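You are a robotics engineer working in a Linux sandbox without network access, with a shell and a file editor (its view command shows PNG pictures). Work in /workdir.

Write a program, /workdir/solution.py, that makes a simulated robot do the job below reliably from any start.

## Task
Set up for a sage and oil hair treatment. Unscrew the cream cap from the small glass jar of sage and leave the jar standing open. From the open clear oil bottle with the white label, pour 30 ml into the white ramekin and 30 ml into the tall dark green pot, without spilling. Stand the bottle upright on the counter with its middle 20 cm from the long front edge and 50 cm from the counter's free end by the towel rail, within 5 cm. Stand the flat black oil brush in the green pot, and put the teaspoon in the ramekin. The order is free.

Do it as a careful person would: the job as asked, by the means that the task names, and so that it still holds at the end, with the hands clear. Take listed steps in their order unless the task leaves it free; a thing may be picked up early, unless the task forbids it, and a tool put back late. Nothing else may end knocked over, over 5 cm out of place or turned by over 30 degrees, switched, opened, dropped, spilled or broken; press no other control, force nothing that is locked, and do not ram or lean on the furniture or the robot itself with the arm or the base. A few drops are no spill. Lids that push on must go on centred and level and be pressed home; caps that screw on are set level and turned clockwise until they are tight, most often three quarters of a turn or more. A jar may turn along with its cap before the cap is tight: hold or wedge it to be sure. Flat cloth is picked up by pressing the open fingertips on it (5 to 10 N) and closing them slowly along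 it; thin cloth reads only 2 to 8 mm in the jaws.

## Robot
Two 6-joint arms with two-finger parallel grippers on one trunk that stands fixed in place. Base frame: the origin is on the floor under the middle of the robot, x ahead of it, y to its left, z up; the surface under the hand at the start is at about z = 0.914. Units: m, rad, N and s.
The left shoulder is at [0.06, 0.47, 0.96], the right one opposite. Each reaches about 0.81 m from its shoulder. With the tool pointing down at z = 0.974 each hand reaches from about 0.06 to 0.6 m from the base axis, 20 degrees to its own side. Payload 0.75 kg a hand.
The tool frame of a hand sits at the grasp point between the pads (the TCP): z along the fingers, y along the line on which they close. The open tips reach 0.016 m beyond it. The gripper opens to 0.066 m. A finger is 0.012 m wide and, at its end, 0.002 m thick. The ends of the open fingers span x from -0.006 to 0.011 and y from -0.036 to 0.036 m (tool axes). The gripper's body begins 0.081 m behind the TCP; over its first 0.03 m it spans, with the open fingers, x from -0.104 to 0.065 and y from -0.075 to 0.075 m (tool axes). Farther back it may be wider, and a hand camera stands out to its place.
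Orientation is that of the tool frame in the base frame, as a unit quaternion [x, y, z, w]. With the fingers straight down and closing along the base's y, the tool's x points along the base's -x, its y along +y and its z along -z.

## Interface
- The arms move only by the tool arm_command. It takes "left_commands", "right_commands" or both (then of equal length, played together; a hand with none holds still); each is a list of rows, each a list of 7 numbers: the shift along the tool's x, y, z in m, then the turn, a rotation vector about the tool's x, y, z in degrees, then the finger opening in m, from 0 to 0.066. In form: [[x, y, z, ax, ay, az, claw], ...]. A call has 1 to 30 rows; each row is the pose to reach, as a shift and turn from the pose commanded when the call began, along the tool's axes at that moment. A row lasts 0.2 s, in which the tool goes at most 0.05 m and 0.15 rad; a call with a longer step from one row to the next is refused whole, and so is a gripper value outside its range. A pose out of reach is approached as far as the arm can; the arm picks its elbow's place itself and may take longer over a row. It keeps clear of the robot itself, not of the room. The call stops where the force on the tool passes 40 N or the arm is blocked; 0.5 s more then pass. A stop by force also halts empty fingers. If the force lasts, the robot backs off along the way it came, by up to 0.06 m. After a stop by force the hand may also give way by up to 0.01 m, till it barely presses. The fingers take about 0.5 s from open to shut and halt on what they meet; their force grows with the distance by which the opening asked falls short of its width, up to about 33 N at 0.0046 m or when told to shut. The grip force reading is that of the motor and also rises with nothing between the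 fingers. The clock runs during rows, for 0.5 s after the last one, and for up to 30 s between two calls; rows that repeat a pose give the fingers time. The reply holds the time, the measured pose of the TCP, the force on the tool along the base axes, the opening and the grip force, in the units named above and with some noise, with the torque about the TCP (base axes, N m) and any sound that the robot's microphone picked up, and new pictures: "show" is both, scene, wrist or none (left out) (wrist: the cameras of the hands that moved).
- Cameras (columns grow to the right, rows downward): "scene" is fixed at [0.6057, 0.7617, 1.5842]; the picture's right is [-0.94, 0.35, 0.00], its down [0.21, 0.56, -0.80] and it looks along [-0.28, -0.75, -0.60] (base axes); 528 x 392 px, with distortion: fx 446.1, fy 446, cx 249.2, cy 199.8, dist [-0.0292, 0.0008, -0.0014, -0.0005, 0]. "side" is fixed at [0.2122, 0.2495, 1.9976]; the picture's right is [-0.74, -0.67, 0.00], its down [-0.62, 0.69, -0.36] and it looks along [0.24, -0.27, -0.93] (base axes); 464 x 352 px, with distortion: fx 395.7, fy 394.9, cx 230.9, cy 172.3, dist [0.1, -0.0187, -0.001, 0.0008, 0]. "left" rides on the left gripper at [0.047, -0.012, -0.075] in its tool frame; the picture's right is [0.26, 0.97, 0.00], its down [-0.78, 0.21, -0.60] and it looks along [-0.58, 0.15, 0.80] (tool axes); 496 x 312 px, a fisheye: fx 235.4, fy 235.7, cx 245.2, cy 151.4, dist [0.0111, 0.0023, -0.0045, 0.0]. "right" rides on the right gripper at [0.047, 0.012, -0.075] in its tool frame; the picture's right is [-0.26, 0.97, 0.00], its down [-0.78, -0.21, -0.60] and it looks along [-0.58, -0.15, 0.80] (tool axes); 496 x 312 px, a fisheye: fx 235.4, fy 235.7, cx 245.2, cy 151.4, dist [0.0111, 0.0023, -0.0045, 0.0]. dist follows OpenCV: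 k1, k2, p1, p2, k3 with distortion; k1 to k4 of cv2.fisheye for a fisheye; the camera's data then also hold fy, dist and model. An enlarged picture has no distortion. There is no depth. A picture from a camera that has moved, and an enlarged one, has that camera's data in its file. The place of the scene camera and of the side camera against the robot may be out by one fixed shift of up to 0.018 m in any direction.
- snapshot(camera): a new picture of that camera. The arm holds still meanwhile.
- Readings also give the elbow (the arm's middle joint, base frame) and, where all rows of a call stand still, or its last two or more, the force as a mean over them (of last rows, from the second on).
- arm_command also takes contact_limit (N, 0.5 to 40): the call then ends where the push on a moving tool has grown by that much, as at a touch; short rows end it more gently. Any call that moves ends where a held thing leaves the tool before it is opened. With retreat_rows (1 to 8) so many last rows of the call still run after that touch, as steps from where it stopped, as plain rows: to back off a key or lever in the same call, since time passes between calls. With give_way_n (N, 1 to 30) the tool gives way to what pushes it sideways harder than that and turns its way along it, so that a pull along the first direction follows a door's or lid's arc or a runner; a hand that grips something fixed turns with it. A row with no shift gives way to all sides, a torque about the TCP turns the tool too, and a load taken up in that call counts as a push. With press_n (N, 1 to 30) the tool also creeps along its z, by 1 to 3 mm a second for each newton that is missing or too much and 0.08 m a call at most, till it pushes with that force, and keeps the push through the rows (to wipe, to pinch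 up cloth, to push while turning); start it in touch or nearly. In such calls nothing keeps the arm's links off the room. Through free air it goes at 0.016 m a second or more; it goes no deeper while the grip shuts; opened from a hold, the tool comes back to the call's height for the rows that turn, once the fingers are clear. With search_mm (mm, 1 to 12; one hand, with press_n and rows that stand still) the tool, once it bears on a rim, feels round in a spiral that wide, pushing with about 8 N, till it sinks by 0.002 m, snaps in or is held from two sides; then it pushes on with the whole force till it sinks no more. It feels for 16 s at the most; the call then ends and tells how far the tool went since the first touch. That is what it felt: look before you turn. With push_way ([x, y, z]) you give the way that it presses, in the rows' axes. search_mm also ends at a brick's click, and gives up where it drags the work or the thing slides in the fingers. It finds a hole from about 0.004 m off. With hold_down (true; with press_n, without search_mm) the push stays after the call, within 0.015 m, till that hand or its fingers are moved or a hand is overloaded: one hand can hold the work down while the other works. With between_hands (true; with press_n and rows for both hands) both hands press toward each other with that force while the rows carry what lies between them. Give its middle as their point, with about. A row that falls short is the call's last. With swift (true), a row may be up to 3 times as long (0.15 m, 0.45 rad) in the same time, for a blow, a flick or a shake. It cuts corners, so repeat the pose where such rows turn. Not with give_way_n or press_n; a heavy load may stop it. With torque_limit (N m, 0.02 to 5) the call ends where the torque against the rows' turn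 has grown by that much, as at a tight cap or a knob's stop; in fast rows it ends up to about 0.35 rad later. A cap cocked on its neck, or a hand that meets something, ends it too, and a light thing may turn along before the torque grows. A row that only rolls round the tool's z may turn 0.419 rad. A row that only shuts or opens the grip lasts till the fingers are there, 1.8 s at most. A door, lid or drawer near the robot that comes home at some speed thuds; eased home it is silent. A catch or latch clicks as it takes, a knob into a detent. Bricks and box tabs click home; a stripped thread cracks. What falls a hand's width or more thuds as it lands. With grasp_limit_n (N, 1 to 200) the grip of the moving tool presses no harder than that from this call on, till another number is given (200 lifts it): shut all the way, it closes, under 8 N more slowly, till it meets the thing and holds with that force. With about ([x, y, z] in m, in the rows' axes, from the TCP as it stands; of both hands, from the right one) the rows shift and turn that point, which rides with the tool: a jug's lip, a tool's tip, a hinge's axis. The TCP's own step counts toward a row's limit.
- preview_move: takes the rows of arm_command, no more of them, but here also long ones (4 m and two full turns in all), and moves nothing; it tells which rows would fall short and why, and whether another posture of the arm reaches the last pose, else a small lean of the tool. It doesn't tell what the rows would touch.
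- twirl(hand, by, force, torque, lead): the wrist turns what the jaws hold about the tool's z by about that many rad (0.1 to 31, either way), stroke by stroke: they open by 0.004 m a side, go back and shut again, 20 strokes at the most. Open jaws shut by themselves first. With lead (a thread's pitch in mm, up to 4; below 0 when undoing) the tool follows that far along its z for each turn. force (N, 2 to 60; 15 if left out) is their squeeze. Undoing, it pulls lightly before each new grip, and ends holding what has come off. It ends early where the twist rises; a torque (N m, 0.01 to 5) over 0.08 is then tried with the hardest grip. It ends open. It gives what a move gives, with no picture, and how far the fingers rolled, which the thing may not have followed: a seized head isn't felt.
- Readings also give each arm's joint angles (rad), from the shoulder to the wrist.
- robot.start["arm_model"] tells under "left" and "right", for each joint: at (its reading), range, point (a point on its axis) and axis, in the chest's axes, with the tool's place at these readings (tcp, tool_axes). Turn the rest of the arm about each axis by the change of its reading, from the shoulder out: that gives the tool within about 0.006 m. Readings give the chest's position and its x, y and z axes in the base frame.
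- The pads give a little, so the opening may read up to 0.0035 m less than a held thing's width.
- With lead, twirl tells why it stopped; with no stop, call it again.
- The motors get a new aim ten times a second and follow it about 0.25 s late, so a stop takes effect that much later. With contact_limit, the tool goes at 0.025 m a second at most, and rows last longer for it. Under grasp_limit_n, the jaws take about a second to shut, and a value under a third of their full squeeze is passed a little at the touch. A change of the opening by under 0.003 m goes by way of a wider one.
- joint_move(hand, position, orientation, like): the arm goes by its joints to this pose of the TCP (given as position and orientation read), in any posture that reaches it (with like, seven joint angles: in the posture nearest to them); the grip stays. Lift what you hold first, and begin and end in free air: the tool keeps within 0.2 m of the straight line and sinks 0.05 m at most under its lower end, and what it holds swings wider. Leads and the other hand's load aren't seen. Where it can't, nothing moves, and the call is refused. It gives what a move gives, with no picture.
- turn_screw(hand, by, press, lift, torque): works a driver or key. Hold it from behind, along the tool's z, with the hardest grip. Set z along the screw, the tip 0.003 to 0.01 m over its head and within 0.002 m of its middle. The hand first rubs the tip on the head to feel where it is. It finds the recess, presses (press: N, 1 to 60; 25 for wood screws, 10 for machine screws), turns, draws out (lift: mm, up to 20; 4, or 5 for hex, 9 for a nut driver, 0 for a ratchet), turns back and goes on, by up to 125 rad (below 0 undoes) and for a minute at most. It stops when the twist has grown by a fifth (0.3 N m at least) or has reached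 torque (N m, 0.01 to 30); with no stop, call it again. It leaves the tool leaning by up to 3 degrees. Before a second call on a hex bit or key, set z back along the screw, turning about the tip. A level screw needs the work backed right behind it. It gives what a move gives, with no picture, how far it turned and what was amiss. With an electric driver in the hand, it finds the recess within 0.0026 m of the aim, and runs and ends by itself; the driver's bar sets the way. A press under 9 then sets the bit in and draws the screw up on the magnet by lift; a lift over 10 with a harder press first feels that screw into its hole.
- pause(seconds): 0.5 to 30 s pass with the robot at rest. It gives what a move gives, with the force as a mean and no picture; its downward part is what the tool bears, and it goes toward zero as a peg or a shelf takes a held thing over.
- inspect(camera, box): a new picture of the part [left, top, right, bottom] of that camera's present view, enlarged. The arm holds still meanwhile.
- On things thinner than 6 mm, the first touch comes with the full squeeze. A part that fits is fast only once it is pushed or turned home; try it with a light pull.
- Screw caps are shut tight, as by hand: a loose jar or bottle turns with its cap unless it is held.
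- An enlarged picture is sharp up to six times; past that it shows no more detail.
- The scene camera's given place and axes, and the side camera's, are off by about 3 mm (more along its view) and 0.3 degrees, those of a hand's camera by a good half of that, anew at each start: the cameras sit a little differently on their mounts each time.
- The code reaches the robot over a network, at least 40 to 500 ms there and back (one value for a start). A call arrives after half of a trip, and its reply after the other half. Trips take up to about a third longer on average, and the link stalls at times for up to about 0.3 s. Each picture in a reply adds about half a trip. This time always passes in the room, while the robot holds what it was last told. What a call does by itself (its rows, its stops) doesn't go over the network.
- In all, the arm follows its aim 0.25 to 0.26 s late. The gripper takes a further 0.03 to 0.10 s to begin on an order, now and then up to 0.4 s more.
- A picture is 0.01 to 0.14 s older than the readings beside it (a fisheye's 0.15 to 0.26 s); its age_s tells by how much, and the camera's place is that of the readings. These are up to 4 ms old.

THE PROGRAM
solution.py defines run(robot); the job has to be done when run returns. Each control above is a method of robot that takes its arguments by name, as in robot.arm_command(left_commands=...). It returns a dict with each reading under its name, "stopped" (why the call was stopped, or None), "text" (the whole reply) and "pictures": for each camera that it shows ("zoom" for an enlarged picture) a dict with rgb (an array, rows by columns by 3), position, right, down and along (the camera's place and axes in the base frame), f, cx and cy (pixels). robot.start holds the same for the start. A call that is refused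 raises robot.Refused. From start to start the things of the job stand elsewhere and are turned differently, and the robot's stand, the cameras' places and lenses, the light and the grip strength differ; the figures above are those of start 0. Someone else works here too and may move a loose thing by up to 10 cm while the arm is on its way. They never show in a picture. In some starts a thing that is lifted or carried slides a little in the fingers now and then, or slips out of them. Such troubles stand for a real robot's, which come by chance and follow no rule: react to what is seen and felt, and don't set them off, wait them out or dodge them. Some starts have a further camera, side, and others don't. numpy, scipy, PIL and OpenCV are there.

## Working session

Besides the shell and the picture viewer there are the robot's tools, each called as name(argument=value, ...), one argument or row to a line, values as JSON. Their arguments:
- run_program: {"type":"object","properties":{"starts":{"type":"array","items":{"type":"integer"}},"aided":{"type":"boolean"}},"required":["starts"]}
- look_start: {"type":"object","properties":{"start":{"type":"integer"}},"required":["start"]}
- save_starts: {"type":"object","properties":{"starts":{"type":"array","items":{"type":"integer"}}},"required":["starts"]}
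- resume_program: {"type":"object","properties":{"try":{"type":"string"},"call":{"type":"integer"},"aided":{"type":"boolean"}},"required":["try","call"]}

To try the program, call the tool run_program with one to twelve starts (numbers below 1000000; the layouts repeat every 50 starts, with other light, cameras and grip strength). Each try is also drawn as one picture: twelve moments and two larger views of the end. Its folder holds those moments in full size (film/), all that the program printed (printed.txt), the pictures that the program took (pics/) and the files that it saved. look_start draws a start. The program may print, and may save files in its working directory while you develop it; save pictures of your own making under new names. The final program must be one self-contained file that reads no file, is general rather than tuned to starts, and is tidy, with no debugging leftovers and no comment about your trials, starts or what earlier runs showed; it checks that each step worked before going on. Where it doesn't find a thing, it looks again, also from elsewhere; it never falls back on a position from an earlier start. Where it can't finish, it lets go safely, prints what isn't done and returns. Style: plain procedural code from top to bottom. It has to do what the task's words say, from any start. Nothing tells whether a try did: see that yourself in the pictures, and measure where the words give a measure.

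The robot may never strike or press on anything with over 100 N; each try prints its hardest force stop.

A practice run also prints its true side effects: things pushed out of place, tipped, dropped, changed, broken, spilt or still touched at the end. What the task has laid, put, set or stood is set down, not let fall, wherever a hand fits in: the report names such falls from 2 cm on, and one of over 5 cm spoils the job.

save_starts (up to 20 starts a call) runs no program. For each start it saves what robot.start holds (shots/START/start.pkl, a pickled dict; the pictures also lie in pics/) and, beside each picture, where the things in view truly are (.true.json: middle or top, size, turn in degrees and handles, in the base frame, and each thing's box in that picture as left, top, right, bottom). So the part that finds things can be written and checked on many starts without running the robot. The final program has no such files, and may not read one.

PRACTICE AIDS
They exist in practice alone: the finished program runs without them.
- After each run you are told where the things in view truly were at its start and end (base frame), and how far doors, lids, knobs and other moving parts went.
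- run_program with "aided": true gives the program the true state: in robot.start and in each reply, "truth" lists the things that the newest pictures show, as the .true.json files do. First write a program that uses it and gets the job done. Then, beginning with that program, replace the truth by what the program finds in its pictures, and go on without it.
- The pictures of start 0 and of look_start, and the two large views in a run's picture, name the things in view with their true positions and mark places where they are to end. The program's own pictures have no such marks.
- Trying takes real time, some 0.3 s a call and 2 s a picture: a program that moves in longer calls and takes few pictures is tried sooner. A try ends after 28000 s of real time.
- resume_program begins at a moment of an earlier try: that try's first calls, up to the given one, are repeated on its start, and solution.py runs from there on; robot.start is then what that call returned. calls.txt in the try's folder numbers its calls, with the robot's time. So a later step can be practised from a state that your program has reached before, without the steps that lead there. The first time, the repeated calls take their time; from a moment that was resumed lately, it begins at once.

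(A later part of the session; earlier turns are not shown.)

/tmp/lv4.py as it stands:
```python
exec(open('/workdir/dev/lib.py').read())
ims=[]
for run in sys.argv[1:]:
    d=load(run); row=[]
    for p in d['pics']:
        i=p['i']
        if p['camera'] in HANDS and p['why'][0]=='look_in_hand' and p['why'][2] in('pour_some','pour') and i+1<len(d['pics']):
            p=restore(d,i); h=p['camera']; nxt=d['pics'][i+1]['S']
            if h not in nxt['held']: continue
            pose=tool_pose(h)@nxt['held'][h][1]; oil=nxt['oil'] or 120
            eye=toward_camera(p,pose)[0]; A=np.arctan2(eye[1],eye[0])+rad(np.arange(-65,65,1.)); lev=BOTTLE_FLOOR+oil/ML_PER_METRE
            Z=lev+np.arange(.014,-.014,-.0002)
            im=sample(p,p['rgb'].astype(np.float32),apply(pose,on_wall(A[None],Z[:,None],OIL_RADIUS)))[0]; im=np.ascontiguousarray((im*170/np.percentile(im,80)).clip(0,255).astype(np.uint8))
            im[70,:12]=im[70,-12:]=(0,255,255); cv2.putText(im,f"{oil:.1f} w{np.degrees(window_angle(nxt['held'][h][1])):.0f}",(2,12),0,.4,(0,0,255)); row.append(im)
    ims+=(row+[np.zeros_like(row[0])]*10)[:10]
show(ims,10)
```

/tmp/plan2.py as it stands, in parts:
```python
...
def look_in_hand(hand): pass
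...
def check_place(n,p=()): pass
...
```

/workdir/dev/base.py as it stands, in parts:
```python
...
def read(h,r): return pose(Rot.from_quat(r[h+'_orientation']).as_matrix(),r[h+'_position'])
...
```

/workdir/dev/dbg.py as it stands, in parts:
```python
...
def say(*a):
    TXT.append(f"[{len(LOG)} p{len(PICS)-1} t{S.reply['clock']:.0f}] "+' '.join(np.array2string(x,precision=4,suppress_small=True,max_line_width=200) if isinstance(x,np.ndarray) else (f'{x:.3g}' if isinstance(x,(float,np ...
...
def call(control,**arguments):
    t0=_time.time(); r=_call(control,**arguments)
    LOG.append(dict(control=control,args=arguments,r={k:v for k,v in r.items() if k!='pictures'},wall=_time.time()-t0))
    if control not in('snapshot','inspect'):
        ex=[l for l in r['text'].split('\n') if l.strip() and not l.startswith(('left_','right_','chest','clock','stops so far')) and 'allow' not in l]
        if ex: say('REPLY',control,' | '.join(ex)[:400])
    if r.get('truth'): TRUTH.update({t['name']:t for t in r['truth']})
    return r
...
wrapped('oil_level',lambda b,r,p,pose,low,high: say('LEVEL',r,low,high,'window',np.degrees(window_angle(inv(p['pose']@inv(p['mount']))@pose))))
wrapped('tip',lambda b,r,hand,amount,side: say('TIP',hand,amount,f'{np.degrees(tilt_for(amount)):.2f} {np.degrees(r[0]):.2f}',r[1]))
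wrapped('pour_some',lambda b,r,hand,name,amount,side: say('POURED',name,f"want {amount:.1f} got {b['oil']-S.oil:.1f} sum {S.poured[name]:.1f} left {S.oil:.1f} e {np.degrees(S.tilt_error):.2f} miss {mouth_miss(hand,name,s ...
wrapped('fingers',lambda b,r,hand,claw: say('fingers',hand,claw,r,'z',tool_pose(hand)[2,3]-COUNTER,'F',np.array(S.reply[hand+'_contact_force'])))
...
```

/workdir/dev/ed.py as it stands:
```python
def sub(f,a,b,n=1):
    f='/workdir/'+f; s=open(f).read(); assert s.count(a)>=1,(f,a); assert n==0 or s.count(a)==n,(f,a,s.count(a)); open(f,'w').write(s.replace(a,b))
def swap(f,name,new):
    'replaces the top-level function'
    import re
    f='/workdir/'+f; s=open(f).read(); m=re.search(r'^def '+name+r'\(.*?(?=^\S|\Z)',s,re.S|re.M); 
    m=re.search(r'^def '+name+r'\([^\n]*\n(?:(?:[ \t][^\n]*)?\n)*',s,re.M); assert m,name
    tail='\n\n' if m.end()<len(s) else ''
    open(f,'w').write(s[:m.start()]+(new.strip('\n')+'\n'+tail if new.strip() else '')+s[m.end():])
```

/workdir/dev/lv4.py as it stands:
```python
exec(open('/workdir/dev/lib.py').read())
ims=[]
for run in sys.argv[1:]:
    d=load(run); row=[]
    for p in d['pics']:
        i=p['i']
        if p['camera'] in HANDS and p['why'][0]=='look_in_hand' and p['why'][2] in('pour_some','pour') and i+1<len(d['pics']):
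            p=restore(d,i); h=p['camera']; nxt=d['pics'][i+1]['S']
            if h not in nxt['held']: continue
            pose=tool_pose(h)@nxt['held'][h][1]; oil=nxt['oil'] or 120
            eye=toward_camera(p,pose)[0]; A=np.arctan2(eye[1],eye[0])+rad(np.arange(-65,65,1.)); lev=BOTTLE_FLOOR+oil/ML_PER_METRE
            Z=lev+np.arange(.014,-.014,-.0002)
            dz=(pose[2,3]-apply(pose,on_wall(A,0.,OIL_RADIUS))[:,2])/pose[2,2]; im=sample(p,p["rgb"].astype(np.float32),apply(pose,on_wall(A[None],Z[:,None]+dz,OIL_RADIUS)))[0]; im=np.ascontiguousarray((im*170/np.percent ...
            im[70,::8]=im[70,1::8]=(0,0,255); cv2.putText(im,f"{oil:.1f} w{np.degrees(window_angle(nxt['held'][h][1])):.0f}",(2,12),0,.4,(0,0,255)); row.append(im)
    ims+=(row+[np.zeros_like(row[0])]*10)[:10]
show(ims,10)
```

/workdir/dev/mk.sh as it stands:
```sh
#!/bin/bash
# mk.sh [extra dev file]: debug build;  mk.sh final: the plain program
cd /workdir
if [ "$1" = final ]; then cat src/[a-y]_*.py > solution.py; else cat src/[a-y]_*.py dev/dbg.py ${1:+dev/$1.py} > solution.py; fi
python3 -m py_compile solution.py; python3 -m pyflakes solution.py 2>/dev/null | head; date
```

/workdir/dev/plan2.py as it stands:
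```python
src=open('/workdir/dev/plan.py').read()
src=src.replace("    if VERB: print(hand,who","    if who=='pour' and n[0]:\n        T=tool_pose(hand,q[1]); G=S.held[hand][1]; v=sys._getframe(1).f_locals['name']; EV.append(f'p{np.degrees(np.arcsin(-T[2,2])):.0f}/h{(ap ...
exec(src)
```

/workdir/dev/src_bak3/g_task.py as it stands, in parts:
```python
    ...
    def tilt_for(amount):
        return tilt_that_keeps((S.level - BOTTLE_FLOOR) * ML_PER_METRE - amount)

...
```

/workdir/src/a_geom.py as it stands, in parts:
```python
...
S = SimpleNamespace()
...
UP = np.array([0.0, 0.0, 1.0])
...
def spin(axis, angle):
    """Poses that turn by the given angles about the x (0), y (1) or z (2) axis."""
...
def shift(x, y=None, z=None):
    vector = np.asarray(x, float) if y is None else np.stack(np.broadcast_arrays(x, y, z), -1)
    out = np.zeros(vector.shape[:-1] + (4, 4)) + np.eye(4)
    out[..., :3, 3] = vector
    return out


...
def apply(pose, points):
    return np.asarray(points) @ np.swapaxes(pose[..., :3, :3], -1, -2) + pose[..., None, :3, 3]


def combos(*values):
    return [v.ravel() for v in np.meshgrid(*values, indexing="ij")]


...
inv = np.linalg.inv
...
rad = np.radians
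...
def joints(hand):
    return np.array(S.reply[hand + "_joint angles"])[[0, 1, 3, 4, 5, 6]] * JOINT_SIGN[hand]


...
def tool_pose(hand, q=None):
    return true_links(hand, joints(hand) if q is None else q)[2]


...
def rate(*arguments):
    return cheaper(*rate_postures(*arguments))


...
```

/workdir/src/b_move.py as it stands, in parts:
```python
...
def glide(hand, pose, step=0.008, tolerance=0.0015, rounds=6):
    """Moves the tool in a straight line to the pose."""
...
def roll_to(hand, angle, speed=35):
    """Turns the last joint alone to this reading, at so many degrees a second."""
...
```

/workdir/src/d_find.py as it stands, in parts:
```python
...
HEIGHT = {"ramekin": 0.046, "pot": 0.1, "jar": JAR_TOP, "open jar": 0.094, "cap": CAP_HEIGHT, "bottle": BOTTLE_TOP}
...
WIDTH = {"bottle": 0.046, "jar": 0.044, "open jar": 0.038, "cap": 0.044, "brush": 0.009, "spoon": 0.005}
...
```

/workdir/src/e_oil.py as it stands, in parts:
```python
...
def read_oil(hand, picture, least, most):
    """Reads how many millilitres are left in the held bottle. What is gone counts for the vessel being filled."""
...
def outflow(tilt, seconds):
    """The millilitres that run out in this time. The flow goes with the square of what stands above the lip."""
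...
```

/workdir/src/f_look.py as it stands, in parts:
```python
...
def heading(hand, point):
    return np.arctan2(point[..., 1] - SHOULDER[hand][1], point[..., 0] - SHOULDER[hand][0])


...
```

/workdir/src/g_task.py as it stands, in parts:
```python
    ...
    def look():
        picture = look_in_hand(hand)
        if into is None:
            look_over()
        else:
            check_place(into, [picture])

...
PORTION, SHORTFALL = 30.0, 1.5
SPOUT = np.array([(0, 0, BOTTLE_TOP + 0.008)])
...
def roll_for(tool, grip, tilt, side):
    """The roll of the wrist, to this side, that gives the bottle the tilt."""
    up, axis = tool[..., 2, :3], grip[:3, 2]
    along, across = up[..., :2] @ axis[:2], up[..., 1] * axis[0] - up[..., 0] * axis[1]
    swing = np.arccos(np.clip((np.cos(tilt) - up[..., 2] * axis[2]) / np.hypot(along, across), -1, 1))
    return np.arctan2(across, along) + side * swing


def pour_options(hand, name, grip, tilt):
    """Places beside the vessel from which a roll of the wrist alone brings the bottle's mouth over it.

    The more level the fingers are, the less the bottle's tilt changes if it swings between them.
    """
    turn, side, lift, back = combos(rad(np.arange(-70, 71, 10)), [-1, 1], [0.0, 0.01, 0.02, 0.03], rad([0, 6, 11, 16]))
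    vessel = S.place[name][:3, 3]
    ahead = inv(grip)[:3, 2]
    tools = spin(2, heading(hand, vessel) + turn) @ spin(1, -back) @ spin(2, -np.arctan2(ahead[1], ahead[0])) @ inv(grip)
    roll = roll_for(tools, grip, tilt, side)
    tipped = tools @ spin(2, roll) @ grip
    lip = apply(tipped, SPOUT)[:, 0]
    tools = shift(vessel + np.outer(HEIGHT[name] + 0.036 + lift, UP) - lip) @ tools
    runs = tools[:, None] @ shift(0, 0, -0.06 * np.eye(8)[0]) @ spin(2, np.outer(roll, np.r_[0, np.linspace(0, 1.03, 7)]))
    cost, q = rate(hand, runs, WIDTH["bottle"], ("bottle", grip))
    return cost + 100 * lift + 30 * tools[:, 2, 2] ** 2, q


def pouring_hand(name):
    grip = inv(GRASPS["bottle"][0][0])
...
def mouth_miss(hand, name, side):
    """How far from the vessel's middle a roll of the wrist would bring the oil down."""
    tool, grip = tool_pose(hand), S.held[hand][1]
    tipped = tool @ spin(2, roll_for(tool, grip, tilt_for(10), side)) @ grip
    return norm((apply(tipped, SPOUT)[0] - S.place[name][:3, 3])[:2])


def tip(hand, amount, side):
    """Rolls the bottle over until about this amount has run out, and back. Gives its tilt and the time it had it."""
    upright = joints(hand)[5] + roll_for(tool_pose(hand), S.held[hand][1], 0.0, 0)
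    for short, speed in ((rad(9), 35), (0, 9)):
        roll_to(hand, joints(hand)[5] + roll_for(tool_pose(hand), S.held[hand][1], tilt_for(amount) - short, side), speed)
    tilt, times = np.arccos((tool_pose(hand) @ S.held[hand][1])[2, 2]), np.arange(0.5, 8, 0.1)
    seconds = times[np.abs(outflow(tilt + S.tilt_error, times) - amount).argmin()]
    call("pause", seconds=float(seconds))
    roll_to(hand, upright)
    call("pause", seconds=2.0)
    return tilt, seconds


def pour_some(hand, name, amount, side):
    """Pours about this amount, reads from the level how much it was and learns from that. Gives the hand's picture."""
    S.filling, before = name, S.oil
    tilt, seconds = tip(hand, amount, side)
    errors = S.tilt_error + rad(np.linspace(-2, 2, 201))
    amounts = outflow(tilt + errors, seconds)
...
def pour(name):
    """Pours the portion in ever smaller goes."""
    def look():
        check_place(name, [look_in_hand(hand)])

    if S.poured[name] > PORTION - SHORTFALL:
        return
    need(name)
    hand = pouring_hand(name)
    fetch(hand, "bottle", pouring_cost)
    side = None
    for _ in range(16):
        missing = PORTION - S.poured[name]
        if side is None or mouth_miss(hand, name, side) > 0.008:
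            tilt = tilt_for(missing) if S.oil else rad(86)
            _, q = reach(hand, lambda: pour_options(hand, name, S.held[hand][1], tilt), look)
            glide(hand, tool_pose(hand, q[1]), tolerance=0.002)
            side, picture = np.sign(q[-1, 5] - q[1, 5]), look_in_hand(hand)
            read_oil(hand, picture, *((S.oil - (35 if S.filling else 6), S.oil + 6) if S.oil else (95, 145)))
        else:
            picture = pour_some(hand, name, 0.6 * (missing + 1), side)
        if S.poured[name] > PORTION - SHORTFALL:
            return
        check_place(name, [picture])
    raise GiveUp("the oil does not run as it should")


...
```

View /workdir/v/a.png

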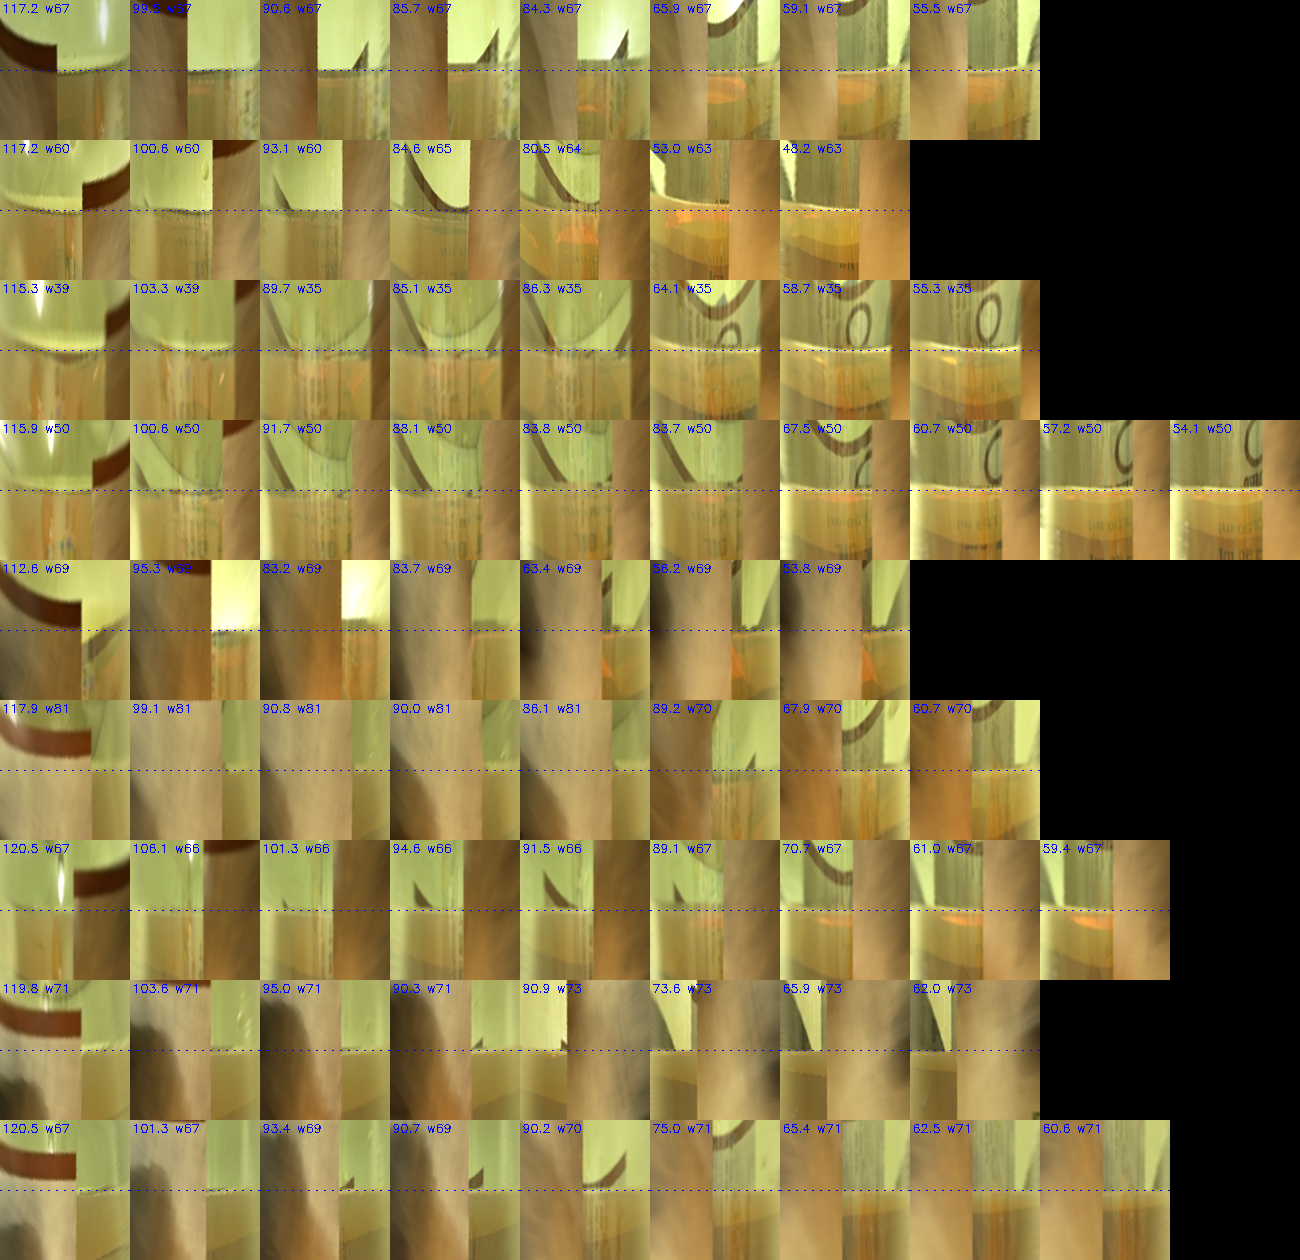

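```bash
cd /workdir; cat > /tmp/e2.py <<'EOF'
exec(open('/workdir/dev/ed.py').read())
swap('src/g_task.py','pour_options','''def pour_options(hand, name, grip, tilt):
    """Places beside the vessel from which a roll of the wrist alone brings the bottle's mouth over it.

    Each option comes in with the bottle upright (postures 0 and 1), levels the fingers (2) and rolls. The more level
    they are, the less the bottle's tilt changes if it swings between them.
    """
    turn, side, lift, back = combos(rad(np.arange(-70, 71, 10)), [-1, 1], [0.0, 0.01, 0.02, 0.03], rad([0, 6, 11, 16]))
    vessel = S.place[name][:3, 3]
    ahead = inv(grip)[:3, 2]
    upright, level = [spin(2, heading(hand, vessel) + turn) @ spin(1, -pitch) @ spin(2, -np.arctan2(ahead[1], ahead[0]))
                      @ inv(grip) for pitch in (0 * back, back)]
    roll = roll_for(level, grip, tilt, side)
    lip = apply(level @ spin(2, roll) @ grip, SPOUT)[:, 0]
    upright[:, :3, 3] = level[:, :3, 3] = level[:, :3, 3] + vessel + np.outer(HEIGHT[name] + 0.036 + lift, UP) - lip
    runs = np.concatenate([upright[:, None] @ shift(0, 0, np.array([-0.06, 0.0])),
                           level[:, None] @ spin(2, np.outer(roll, np.linspace(0, 1.03, 7)))], 1)
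    cost, q = rate(hand, runs, WIDTH["bottle"], ("bottle", grip))
    return cost + 100 * lift + 30 * level[:, 2, 2] ** 2, q
''')
swap('src/g_task.py','tip','''def tip(hand, amount, side):
    """Rolls the bottle over until about this amount has run out, and back. Gives its tilt and the time it had it."""
    start = joints(hand)[5]
    for short, speed in ((rad(9), 35), (0, 9)):
        roll_to(hand, joints(hand)[5] + roll_for(tool_pose(hand), S.held[hand][1], tilt_for(amount) - short, side), speed)
    tilt, times = np.arccos((tool_pose(hand) @ S.held[hand][1])[2, 2]), np.arange(0.5, 8, 0.1)
    seconds = times[np.abs(outflow(tilt + S.tilt_error, times) - amount).argmin()]
    call("pause", seconds=float(seconds))
    roll_to(hand, start)
    return tilt, seconds


def gauge(hand, upright, least, most):
    """Takes the tool to the pose that has the bottle upright, lets the oil come to rest and reads how much is left."""
    glide(hand, upright, tolerance=0.004)
    call("pause", seconds=2.0)
    read_oil(hand, look_in_hand(hand), least, most)
''')
swap('src/g_task.py','pour_some','''def pour_some(hand, name, amount, side, upright):
    """Pours about this amount, reads from the level how much it was and learns from that."""
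    S.filling, before = name, S.oil
    tilt, seconds = tip(hand, amount, side)
    errors = S.tilt_error + rad(np.linspace(-2, 2, 201))
    amounts = outflow(tilt + errors, seconds)
    gauge(hand, upright, before - amounts[-1] - 2, before - amounts[0] + 2)
    gone = before - S.oil
    S.tilt_error = errors[np.argmin(((amounts - gone) / (0.8 + 0.08 * gone)) ** 2 + ((errors - errors[100]) / rad(0.3)) ** 2)]
''')
sub('src/g_task.py','''            glide(hand, tool_pose(hand, q[1]), tolerance=0.002)
            side, picture = np.sign(q[-1, 5] - q[1, 5]), look_in_hand(hand)
            read_oil(hand, picture, *((S.oil - (35 if S.filling else 6), S.oil + 6) if S.oil else (95, 145)))
        else:
            picture = pour_some(hand, name, 0.6 * (missing + 1), side)
        if S.poured[name] > PORTION - SHORTFALL:
            return
        check_place(name, [picture])
''','''            side, (upright, level) = np.sign(q[-1, 5] - q[2, 5]), tool_pose(hand, q[1:3])
            gauge(hand, upright, *((S.oil - (35 if S.filling else 6), S.oil + 6) if S.oil else (95, 145)))
        else:
            pour_some(hand, name, 0.6 * (missing + 1), side, upright)
        if S.poured[name] > PORTION - SHORTFALL:
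            return
        glide(hand, level, tolerance=0.002)
        look()
''')
sub('dev/dbg.py',"lambda b,r,hand,name,amount,side: say('POURED'","lambda b,r,hand,name,amount,side,u: say('POURED'")
sub('dev/dbg.py',''' miss {mouth_miss(hand,name,side)*1e3:.1f}"''','"')
sub('dev/dbg.py',"""f'{np.degrees(tilt_for(amount)):.2f} {np.degrees(r[0]):.2f}',r[1]))""","""f'{np.degrees(tilt_for(amount)):.2f} {np.degrees(r[0]):.2f}',r[1],'miss',mouth_miss(hand,S.filling,side)*1e3,np.degrees(joints(hand)).round(1)))""")
sub('dev/plan2.py','T=tool_pose(hand,q[1])','T=tool_pose(hand,q[2])')
sub('dev/lv4.py',"p['why'][2] in('pour_some','pour')","p['why'][2] in('pour_some','pour','gauge')")
EOF
python3 /tmp/e2.py; (ONLY=pour python3 dev/plan2.py 50 74 > /tmp/a.txt &  ONLY=pour python3 dev/plan2.py 75 99 > /tmp/b.txt; wait); cat /tmp/a.txt /tmp/b.txt | grep -o "^[0-9]* \|[LR]pour:[^ ]* p[^ ]*\|While.*\|The.*\|Trace.*" | tr '\n' ' ' | fold -w 220
```

```text
50  Rpour:4.1 p11/h52r Rpour:1.8 p6/h32p 51  Rpour:4.1 p11/h52r Rpour:1.8 p6/h32p 52  Rpour:4.1 p11/h52r Rpour:1.8 p6/h32p 53  Rpour:4.1 p11/h52r Lpour:1.8 p6/h32p 54  Rpour:4.1 p11/h52r Lpour:1.8 p6/h32p 55  Lpour:4.2 p
11/h52r Lpour:1.9 p6/h32p 56  Rpour:4.1 p11/h52r Rpour:1.9 p6/h32p 57  Rpour:4.1 p11/h52r Lpour:1.8 p6/h32p 58  Rpour:4.1 p11/h52r Rpour:2.9 p6/h32p The right hand cannot be drawn back: a straight move is out of reach. A
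ll done.  59  Rpour:4.1 p11/h52r Lpour:1.8 p6/h32p 60  Lpour:4.6 p16/h52r Lpour:1.9 p6/h32p 61  Rpour:2.6 p6/h42p Rpour:3.4 p11/h52r 62  Rpour:4.1 p11/h52r Rpour:1.9 p6/h32p 63  Rpour:5.6 p16/h62r Lpour:1.8 p6/h32p 64  L
pour:4.7 p16/h52r Lpour:1.8 p6/h32p 65  Lpour:5.5 p16/h52r Lpour:1.8 p6/h32p 66  Rpour:4.1 p11/h52r Rpour:1.9 p6/h32p 67  Rpour:4.1 p11/h52r Rpour:1.9 p6/h32p 68  Lpour:4.6 p16/h52r Lpour:1.9 p6/h32p 69  Rpour:4.1 p11/h5
2r Rpour:1.8 p6/h32p 70  Lpour:4.2 p11/h52r Lpour:1.9 p6/h32p 71  Rpour:4.1 p11/h52r Rpour:1.8 p6/h32p 72  Rpour:7.3 p6/h62r Rpour:1.8 p6/h32p 73  Lpour:4.1 p11/h52r Lpour:1.8 p6/h32p 74  Rpour:5.6 p16/h52r Rpour:1.8 p6/
h32p 75  Rpour:4.3 p11/h52r Rpour:2.9 p6/h32p The right hand cannot be drawn back: a straight move is out of reach. All done.  76  Rpour:4.1 p11/h52r Rpour:2.0 p6/h32p 77  Rpour:4.1 p11/h52r Lpour:1.8 p6/h32p 78  Rpour:4
.1 p11/h52r Lpour:1.8 p6/h32p 79  Rpour:6.4 p11/h32r Rpour:1.8 p6/h32p 80  Rpour:4.1 p11/h52r Lpour:1.8 p6/h32p 81  Lpour:4.6 p16/h52r Lpour:1.9 p6/h32p 82  Rpour:4.1 p11/h52r Lpour:1.8 p6/h32p 83  Rpour:4.1 p11/h52r Rpo
ur:1.8 p6/h32p 84  Rpour:4.1 p11/h52r Lpour:1.8 p6/h32p 85  Rpour:4.1 p11/h52r Rpour:1.8 p6/h32p 86  Rpour:4.1 p11/h52r Rpour:2.0 p6/h32p 87  Rpour:4.1 p11/h52r Rpour:1.8 p6/h32p 88  Rpour:4.1 p11/h52r Rpour:1.8 p6/h32p 
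89  Lpour:4.9 p16/h42r Lpour:1.8 p6/h32p 90  Rpour:4.1 p11/h52r Rpour:1.8 p6/h32p 91  Rpour:4.1 p11/h52r Rpour:1.9 p6/h32p 92  Rpour:4.1 p11/h52r Rpour:1.9 p6/h32p 93  Rpour:4.1 p11/h52r Lpour:1.8 p6/h32p 94  Rpour:4.1 p
11/h52r Rpour:1.9 p6/h32p 95  Rpour:4.1 p11/h52r Rpour:2.0 p6/h32p 96  Rpour:4.3 p11/h52r Lpour:1.8 p6/h32p 97  Rpour:4.1 p11/h52r Rpour:1.8 p6/h32p 98  Lpour:4.3 p11/h52r Lpour:1.9 p6/h32p 99  Lpour:4.6 p16/h52r Lpour:1
.9 p6/h32p 
```

```bash
cd /workdir; bash dev/mk.sh
```

```text
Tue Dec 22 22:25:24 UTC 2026
```

run_program(
  starts=[375,376,377,378,383,389,393,398],
  aided=true,
)

```text
start 375: the program ran to its end; ended at 691 s after 497 calls; force stops 0; side effects: none; picture: runs/024_start375/film.png
truly, at the start (base frame, m): sage jar middle [0.5, -0.288, 0.961], turned -132.0 degrees; coconut oil bottle middle [0.52, -0.196, 0.984], turned -36.0 degrees; oil dish middle [0.561, 0.012, 0.937], turned 62.0 degrees; brush pot middle [0.498, 0.129, 0.964], turned 84.0 degrees; counter front top [0.435, -0.45, 0.914], turned -180.0 degrees; oil brush middle [0.391, 0.23, 0.918], turned 5.0 degrees; teaspoon middle [0.347, 0.068, 0.921], turned -35.0 degrees; spice jar lid middle [0.5, -0.288, 1.005], turned -132.0 degrees
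truly, at the end (base frame, m): sage jar middle [0.499, -0.288, 0.961], turned -132.0 degrees; coconut oil bottle middle [0.495, -0.17, 0.984], turned 5.0 degrees; oil dish middle [0.561, 0.012, 0.937], turned 62.0 degrees; brush pot middle [0.498, 0.129, 0.964], turned 84.0 degrees; counter front top [0.435, -0.45, 0.914], turned -180.0 degrees; oil brush middle [0.5, 0.106, 1.013], turned 96.0 degrees; teaspoon middle [0.532, 0.001, 0.955], turned 23.0 degrees; spice jar lid middle [0.36, -0.175, 0.922], turned 161.0 degrees
truly, parts that move: black clip lever turns from 0 (shut) to 34 (open) degrees: -0 at the start, -0 to -0 on the way, -0 at the end; pink clip lever turns from 0 (shut) to 34 (open) degrees: -0 at the start, -0 to -0 on the way, -0 at the end; teal clip lever turns from 0 (shut) to 34 (open) degrees: -0 at the start, -0 to -0 on the way, -0 at the end; brown claw clip wing turns from 0 (shut) to 58 (open) degrees: -0 at the start, -0 to -0 on the way, -0 at the end; curling iron clamp turns from 0 (shut) to 24 (open) degrees: -0 at the start, -0 to -0 on the way, -0 at the end; top end chest drawer slides from 0 (shut) to 455 (open) mm: 0 at the start, 0 to 0 on the way, 0 at the end; second end chest drawer slides from 0 (shut) to 455 (open) mm: 0 at the start, 0 to 0 on the way, 0 at the end; curling iron dial turns from 0 (shut) to 240 (open) degrees: 0 at the start, 0 to 0 on the way, 0 at the end
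All done.

start 376: the program ran to its end; ended at 681 s after 507 calls; force stops 0; side effects: none; picture: runs/024_start376/film.png
truly, at the start (base frame, m): sage jar middle [0.445, -0.197, 0.961], turned -161.0 degrees; coconut oil bottle middle [0.536, -0.217, 0.984], turned 34.0 degrees; oil dish middle [0.497, -0.012, 0.937], turned 72.0 degrees; brush pot middle [0.479, 0.124, 0.964], turned 9.0 degrees; counter front top [0.485, -0.45, 0.914], turned -180.0 degrees; oil brush middle [0.582, 0.184, 0.918], turned 97.0 degrees; teaspoon middle [0.366, -0.016, 0.921], turned -90.0 degrees; spice jar lid middle [0.445, -0.197, 1.005], turned -161.0 degrees
truly, at the end (base frame, m): sage jar middle [0.443, -0.197, 0.961], turned -162.0 degrees; coconut oil bottle middle [0.549, -0.168, 0.984], turned 123.0 degrees; oil dish middle [0.497, -0.012, 0.937], turned 72.0 degrees; brush pot middle [0.479, 0.124, 0.964], turned 9.0 degrees; counter front top [0.485, -0.45, 0.914], turned -180.0 degrees; oil brush middle [0.481, 0.101, 1.013], turned 96.0 degrees; teaspoon middle [0.503, 0.02, 0.956], turned -104.0 degrees; spice jar lid middle [0.5, -0.291, 0.922], turned 138.0 degrees
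truly, parts that move: black clip lever turns from 0 (shut) to 34 (open) degrees: -0 at the start, -0 to -0 on the way, -0 at the end; pink clip lever turns from 0 (shut) to 34 (open) degrees: -0 at the start, -0 to -0 on the way, -0 at the end; teal clip lever turns from 0 (shut) to 34 (open) degrees: -0 at the start, -0 to -0 on the way, -0 at the end; brown claw clip wing turns from 0 (shut) to 58 (open) degrees: -0 at the start, -0 to -0 on the way, -0 at the end; top end chest drawer slides from 0 (shut) to 455 (open) mm: 0 at the start, 0 to 0 on the way, 0 at the end; curling iron clamp turns from 0 (shut) to 24 (open) degrees: -0 at the start, -0 to -0 on the way, -0 at the end; second end chest drawer slides from 0 (shut) to 455 (open) mm: 0 at the start, 0 to 0 on the way, 0 at the end; curling iron dial turns from 0 (shut) to 240 (open) degrees: 0 at the start, 0 to 0 on the way, 0 at the end
All done.

start 377: the program ran to its end; ended at 784 s after 545 calls; force stops 0; side effects: none; picture: runs/024_start377/film.png
truly, at the start (base frame, m): sage jar middle [0.523, -0.313, 0.961], turned -170.0 degrees; coconut oil bottle middle [0.495, -0.185, 0.984], turned -23.0 degrees; oil dish middle [0.534, -0.042, 0.937], turned -80.0 degrees; brush pot middle [0.537, 0.11, 0.964], turned -177.0 degrees; counter front top [0.435, -0.45, 0.914], turned -180.0 degrees; oil brush middle [0.449, 0.257, 0.918], turned -39.0 degrees; teaspoon middle [0.393, 0.059, 0.921], turned -36.0 degrees; spice jar lid middle [0.523, -0.313, 1.005], turned -170.0 degrees
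truly, at the end (base frame, m): sage jar middle [0.522, -0.312, 0.961], turned -179.0 degrees; coconut oil bottle middle [0.498, -0.173, 0.984], turned -90.0 degrees; oil dish middle [0.534, -0.042, 0.937], turned -80.0 degrees; brush pot middle [0.537, 0.11, 0.964], turned -177.0 degrees; counter front top [0.435, -0.45, 0.914], turned -180.0 degrees; oil brush middle [0.538, 0.087, 1.013], turned 93.0 degrees; teaspoon middle [0.541, -0.006, 0.958], turned -92.0 degrees; spice jar lid middle [0.356, -0.205, 0.922], turned 167.0 degrees
truly, parts that move: black clip lever turns from 0 (shut) to 34 (open) degrees: -0 at the start, -0 to -0 on the way, -0 at the end; pink clip lever turns from 0 (shut) to 34 (open) degrees: -0 at the start, -0 to -0 on the way, -0 at the end; teal clip lever turns from 0 (shut) to 34 (open) degrees: -0 at the start, -0 to -0 on the way, -0 at the end; brown claw clip wing turns from 0 (shut) to 58 (open) degrees: -0 at the start, -0 to -0 on the way, -0 at the end; curling iron clamp turns from 0 (shut) to 24 (open) degrees: -0 at the start, -0 to -0 on the way, -0 at the end; top end chest drawer slides from 0 (shut) to 455 (open) mm: 0 at the start, 0 to 0 on the way, 0 at the end; curling iron dial turns from 0 (shut) to 240 (open) degrees: 0 at the start, 0 to 0 on the way, 0 at the end; second end chest drawer slides from 0 (shut) to 455 (open) mm: 0 at the start, 0 to 0 on the way, 0 at the end
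All done.

start 378: the program ran to its end; ended at 684 s after 458 calls; force stops 0; side effects: none; picture: runs/024_start378/film.png
truly, at the start (base frame, m): sage jar middle [0.429, -0.392, 0.961], turned 177.0 degrees; coconut oil bottle middle [0.464, -0.16, 0.984], turned -128.0 degrees; oil dish middle [0.514, -0.05, 0.937], turned -9.0 degrees; brush pot middle [0.494, 0.141, 0.964], turned -1.0 degrees; counter front top [0.385, -0.5, 0.914], turned -180.0 degrees; oil brush middle [0.321, 0.16, 0.918], turned -168.0 degrees; teaspoon middle [0.306, 0.01, 0.921], turned -68.0 degrees; spice jar lid middle [0.429, -0.392, 1.005], turned 177.0 degrees; pink clip lever middle [0.62, -0.35, 0.929], turned to -0.0 degrees (shut 0.0, open 34.0); elastic hair tie middle [0.634, -0.441, 0.916]; hair lock middle [0.71, -0.517, 1.217]; hair lock middle [0.71, -0.507, 1.224]; hair lock middle [0.71, -0.528, 1.212]; hair lock middle [0.71, -0.539, 1.208]; sectioning clip middle [0.62, -0.35, 0.922], turned -172.0 degrees; hair lock middle [0.71, -0.55, 1.213]
truly, at the end (base frame, m): sage jar middle [0.428, -0.391, 0.961], turned 174.0 degrees; coconut oil bottle middle [0.454, -0.228, 0.984], turned -17.0 degrees; oil dish middle [0.516, -0.054, 0.937], turned -6.0 degrees; brush pot middle [0.494, 0.141, 0.964], turned -1.0 degrees; counter front top [0.385, -0.5, 0.914], turned -180.0 degrees; oil brush middle [0.517, 0.146, 1.013], turned -168.0 degrees; teaspoon middle [0.523, -0.018, 0.957], turned -99.0 degrees
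truly, parts that move: pink clip lever turns from 0 (shut) to 34 (open) degrees: -0 at the start, -0 to -0 on the way, -0 at the end; black clip lever turns from 0 (shut) to 34 (open) degrees: -0 at the start, -0 to -0 on the way, -0 at the end; teal clip lever turns from 0 (shut) to 34 (open) degrees: -0 at the start, -0 to -0 on the way, -0 at the end; curling iron clamp turns from 0 (shut) to 24 (open) degrees: -0 at the start, -0 to -0 on the way, -0 at the end; curling iron dial turns from 0 (shut) to 240 (open) degrees: 0 at the start, 0 to 0 on the way, 0 at the end; top end chest drawer slides from 0 (shut) to 455 (open) mm: 0 at the start, 0 to 0 on the way, 0 at the end; second end chest drawer slides from 0 (shut) to 455 (open) mm: 0 at the start, 0 to 0 on the way, 0 at the end; brown claw clip wing turns from 0 (shut) to 58 (open) degrees: -0 at the start, -0 to -0 on the way, -0 at the end
While trying to pour 30 ml into the pot: the right hand has no room or reach.
All done.

start 383: the program ran to its end; ended at 629 s after 423 calls; force stops 0; side effects: none; picture: runs/024_start383/film.png
truly, at the start (base frame, m): sage jar middle [0.517, -0.291, 0.961], turned -112.0 degrees; coconut oil bottle middle [0.555, -0.208, 0.984], turned -81.0 degrees; oil dish middle [0.594, -0.053, 0.937], turned 135.0 degrees; brush pot middle [0.462, 0.065, 0.964], turned 19.0 degrees; counter front top [0.485, -0.5, 0.914], turned -180.0 degrees; oil brush middle [0.517, 0.17, 0.918], turned -165.0 degrees; teaspoon middle [0.475, -0.115, 0.921], turned -105.0 degrees; spice jar lid middle [0.517, -0.291, 1.005], turned -112.0 degrees
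truly, at the end (base frame, m): sage jar middle [0.513, -0.292, 0.961], turned -113.0 degrees; coconut oil bottle middle [0.561, -0.222, 0.984], turned -26.0 degrees; oil dish middle [0.594, -0.053, 0.937], turned 135.0 degrees; brush pot middle [0.462, 0.065, 0.964], turned 19.0 degrees; counter front top [0.485, -0.5, 0.914], turned -180.0 degrees; oil brush middle [0.485, 0.067, 1.013], turned -174.0 degrees; teaspoon middle [0.589, -0.018, 0.957], turned -77.0 degrees; spice jar lid middle [0.467, -0.164, 0.922], turned -144.0 degrees
truly, parts that move: black clip lever turns from 0 (shut) to 34 (open) degrees: -0 at the start, -0 to -0 on the way, -0 at the end; pink clip lever turns from 0 (shut) to 34 (open) degrees: -0 at the start, -0 to -0 on the way, -0 at the end; teal clip lever turns from 0 (shut) to 34 (open) degrees: -0 at the start, -0 to -0 on the way, -0 at the end; top end chest drawer slides from 0 (shut) to 455 (open) mm: 0 at the start, 0 to 0 on the way, 0 at the end; curling iron clamp turns from 0 (shut) to 24 (open) degrees: -0 at the start, -0 to -0 on the way, -0 at the end; second end chest drawer slides from 0 (shut) to 455 (open) mm: 0 at the start, 0 to 0 on the way, 0 at the end; brown claw clip wing turns from 0 (shut) to 58 (open) degrees: -0 at the start, -0 to -0 on the way, -0 at the end; curling iron dial turns from 0 (shut) to 240 (open) degrees: 0 at the start, 0 to 0 on the way, 0 at the end
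All done.

start 389: the program ran to its end; ended at 675 s after 512 calls; force stops 0; side effects: none; picture: runs/024_start389/film.png
truly, at the start (base frame, m): sage jar middle [0.595, -0.327, 0.961], turned 129.0 degrees; coconut oil bottle middle [0.531, -0.172, 0.984], turned 61.0 degrees; oil dish middle [0.616, 0.003, 0.937], turned -170.0 degrees; brush pot middle [0.536, 0.127, 0.964], turned -130.0 degrees; counter front top [0.485, -0.45, 0.914], turned -180.0 degrees; oil brush middle [0.445, 0.226, 0.918], turned 6.0 degrees; teaspoon middle [0.437, -0.03, 0.921], turned 162.0 degrees; spice jar lid middle [0.595, -0.327, 1.005], turned 129.0 degrees
truly, at the end (base frame, m): sage jar middle [0.591, -0.326, 0.961], turned 129.0 degrees; coconut oil bottle middle [0.548, -0.174, 0.984], turned -105.0 degrees; oil dish middle [0.616, 0.003, 0.937], turned -170.0 degrees; brush pot middle [0.536, 0.127, 0.964], turned -130.0 degrees; counter front top [0.485, -0.45, 0.914], turned -180.0 degrees; oil brush middle [0.546, 0.106, 1.013], turned 113.0 degrees; teaspoon middle [0.644, -0.011, 0.956], turned 141.0 degrees; spice jar lid middle [0.438, -0.202, 0.922], turned 101.0 degrees
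truly, parts that move: black clip lever turns from 0 (shut) to 34 (open) degrees: -0 at the start, -0 to -0 on the way, -0 at the end; pink clip lever turns from 0 (shut) to 34 (open) degrees: -0 at the start, -0 to -0 on the way, -0 at the end; teal clip lever turns from 0 (shut) to 34 (open) degrees: -0 at the start, -0 to -0 on the way, -0 at the end; brown claw clip wing turns from 0 (shut) to 58 (open) degrees: -0 at the start, -0 to -0 on the way, -0 at the end; top end chest drawer slides from 0 (shut) to 455 (open) mm: 0 at the start, 0 to 0 on the way, 0 at the end; curling iron clamp turns from 0 (shut) to 24 (open) degrees: -0 at the start, -0 to -0 on the way, -0 at the end; second end chest drawer slides from 0 (shut) to 455 (open) mm: 0 at the start, 0 to 0 on the way, 0 at the end; curling iron dial turns from 0 (shut) to 240 (open) degrees: 0 at the start, 0 to 0 on the way, 0 at the end
All done.

start 393: the program ran to its end; ended at 724 s after 455 calls; force stops 0; side effects: none; picture: runs/024_start393/film.png
truly, at the start (base frame, m): sage jar middle [0.458, -0.196, 0.961], turned 163.0 degrees; coconut oil bottle middle [0.486, -0.016, 0.984], turned 130.0 degrees; oil dish middle [0.408, 0.118, 0.937], turned -125.0 degrees; brush pot middle [0.534, 0.175, 0.964], turned -105.0 degrees; counter front top [0.435, -0.4, 0.914], turned -180.0 degrees; oil brush middle [0.385, 0.275, 0.918], turned -179.0 degrees; teaspoon middle [0.365, -0.04, 0.921], turned 104.0 degrees; spice jar lid middle [0.458, -0.196, 1.005], turned 163.0 degrees
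truly, at the end (base frame, m): sage jar middle [0.457, -0.197, 0.961], turned 153.0 degrees; coconut oil bottle middle [0.499, -0.126, 0.984], turned 88.0 degrees; oil dish middle [0.408, 0.118, 0.937], turned -125.0 degrees; brush pot middle [0.534, 0.175, 0.964], turned -105.0 degrees; counter front top [0.435, -0.4, 0.914], turned -180.0 degrees; oil brush middle [0.545, 0.155, 1.013], turned 118.0 degrees; teaspoon middle [0.391, 0.087, 0.957], turned 58.0 degrees; spice jar lid middle [0.388, -0.154, 0.922], turned 98.0 degrees
truly, parts that move: pink clip lever turns from 0 (shut) to 34 (open) degrees: -0 at the start, -0 to -0 on the way, -0 at the end; black clip lever turns from 0 (shut) to 34 (open) degrees: -0 at the start, -0 to -0 on the way, -0 at the end; teal clip lever turns from 0 (shut) to 34 (open) degrees: -0 at the start, -0 to -0 on the way, -0 at the end; brown claw clip wing turns from 0 (shut) to 58 (open) degrees: -0 at the start, -0 to -0 on the way, -0 at the end; curling iron clamp turns from 0 (shut) to 24 (open) degrees: -0 at the start, -0 to -0 on the way, -0 at the end; curling iron dial turns from 0 (shut) to 240 (open) degrees: 0 at the start, 0 to 0 on the way, 0 at the end; second end chest drawer slides from 0 (shut) to 455 (open) mm: 0 at the start, 0 to 0 on the way, 0 at the end; top end chest drawer slides from 0 (shut) to 455 (open) mm: 0 at the start, 0 to 0 on the way, 0 at the end
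All done.

start 398: the program ran to its end; ended at 829 s after 616 calls; force stops 0; side effects: spice sage tipped; spice sage was pushed out of place; picture: runs/024_start398/film.png
truly, at the start (base frame, m): sage jar middle [0.495, -0.253, 0.961], turned -52.0 degrees; coconut oil bottle middle [0.549, -0.045, 0.984], turned -61.0 degrees; oil dish middle [0.57, 0.05, 0.937], turned 180.0 degrees; brush pot middle [0.541, 0.168, 0.964], turned 62.0 degrees; counter front top [0.485, -0.4, 0.914], turned -180.0 degrees; oil brush middle [0.398, 0.244, 0.918], turned 62.0 degrees; teaspoon middle [0.426, -0.006, 0.921], turned 79.0 degrees; spice jar lid middle [0.495, -0.253, 1.005], turned -52.0 degrees
truly, at the end (base frame, m): sage jar middle [0.469, -0.136, 0.935], turned -2.0 degrees; coconut oil bottle middle [0.537, -0.11, 0.984], turned -26.0 degrees; oil dish middle [0.57, 0.05, 0.937], turned 180.0 degrees; brush pot middle [0.541, 0.168, 0.964], turned 62.0 degrees; counter front top [0.485, -0.4, 0.914], turned -180.0 degrees; oil brush middle [0.535, 0.145, 1.013], turned 76.0 degrees; teaspoon middle [0.599, 0.038, 0.956], turned 159.0 degrees; spice jar lid middle [0.442, -0.271, 0.922], turned -128.0 degrees
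truly, parts that move: pink clip lever turns from 0 (shut) to 34 (open) degrees: -0 at the start, -0 to -0 on the way, -0 at the end; black clip lever turns from 0 (shut) to 34 (open) degrees: -0 at the start, -0 to -0 on the way, -0 at the end; teal clip lever turns from 0 (shut) to 34 (open) degrees: -0 at the start, -0 to -0 on the way, -0 at the end; brown claw clip wing turns from 0 (shut) to 58 (open) degrees: -0 at the start, -0 to -0 on the way, -0 at the end; top end chest drawer slides from 0 (shut) to 455 (open) mm: 0 at the start, 0 to 0 on the way, 0 at the end; curling iron clamp turns from 0 (shut) to 24 (open) degrees: -0 at the start, -0 to -0 on the way, -0 at the end; curling iron dial turns from 0 (shut) to 240 (open) degrees: 0 at the start, 0 to 0 on the way, 0 at the end
While trying to put the jar back: the open jar slipped out of the fingers.
While trying to put the jar back: the open jar is no longer where it was.
While trying to put the jar back: the open jar is no longer where it was.
While trying to put the jar back: the open jar is no longer where it was.
While trying to put the jar back: the open jar is no longer where it was.
While trying to put the jar back: the open jar is no longer where it was.
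While trying to put the jar back: the open jar is no longer where it was.
Not done: put the jar back.
```

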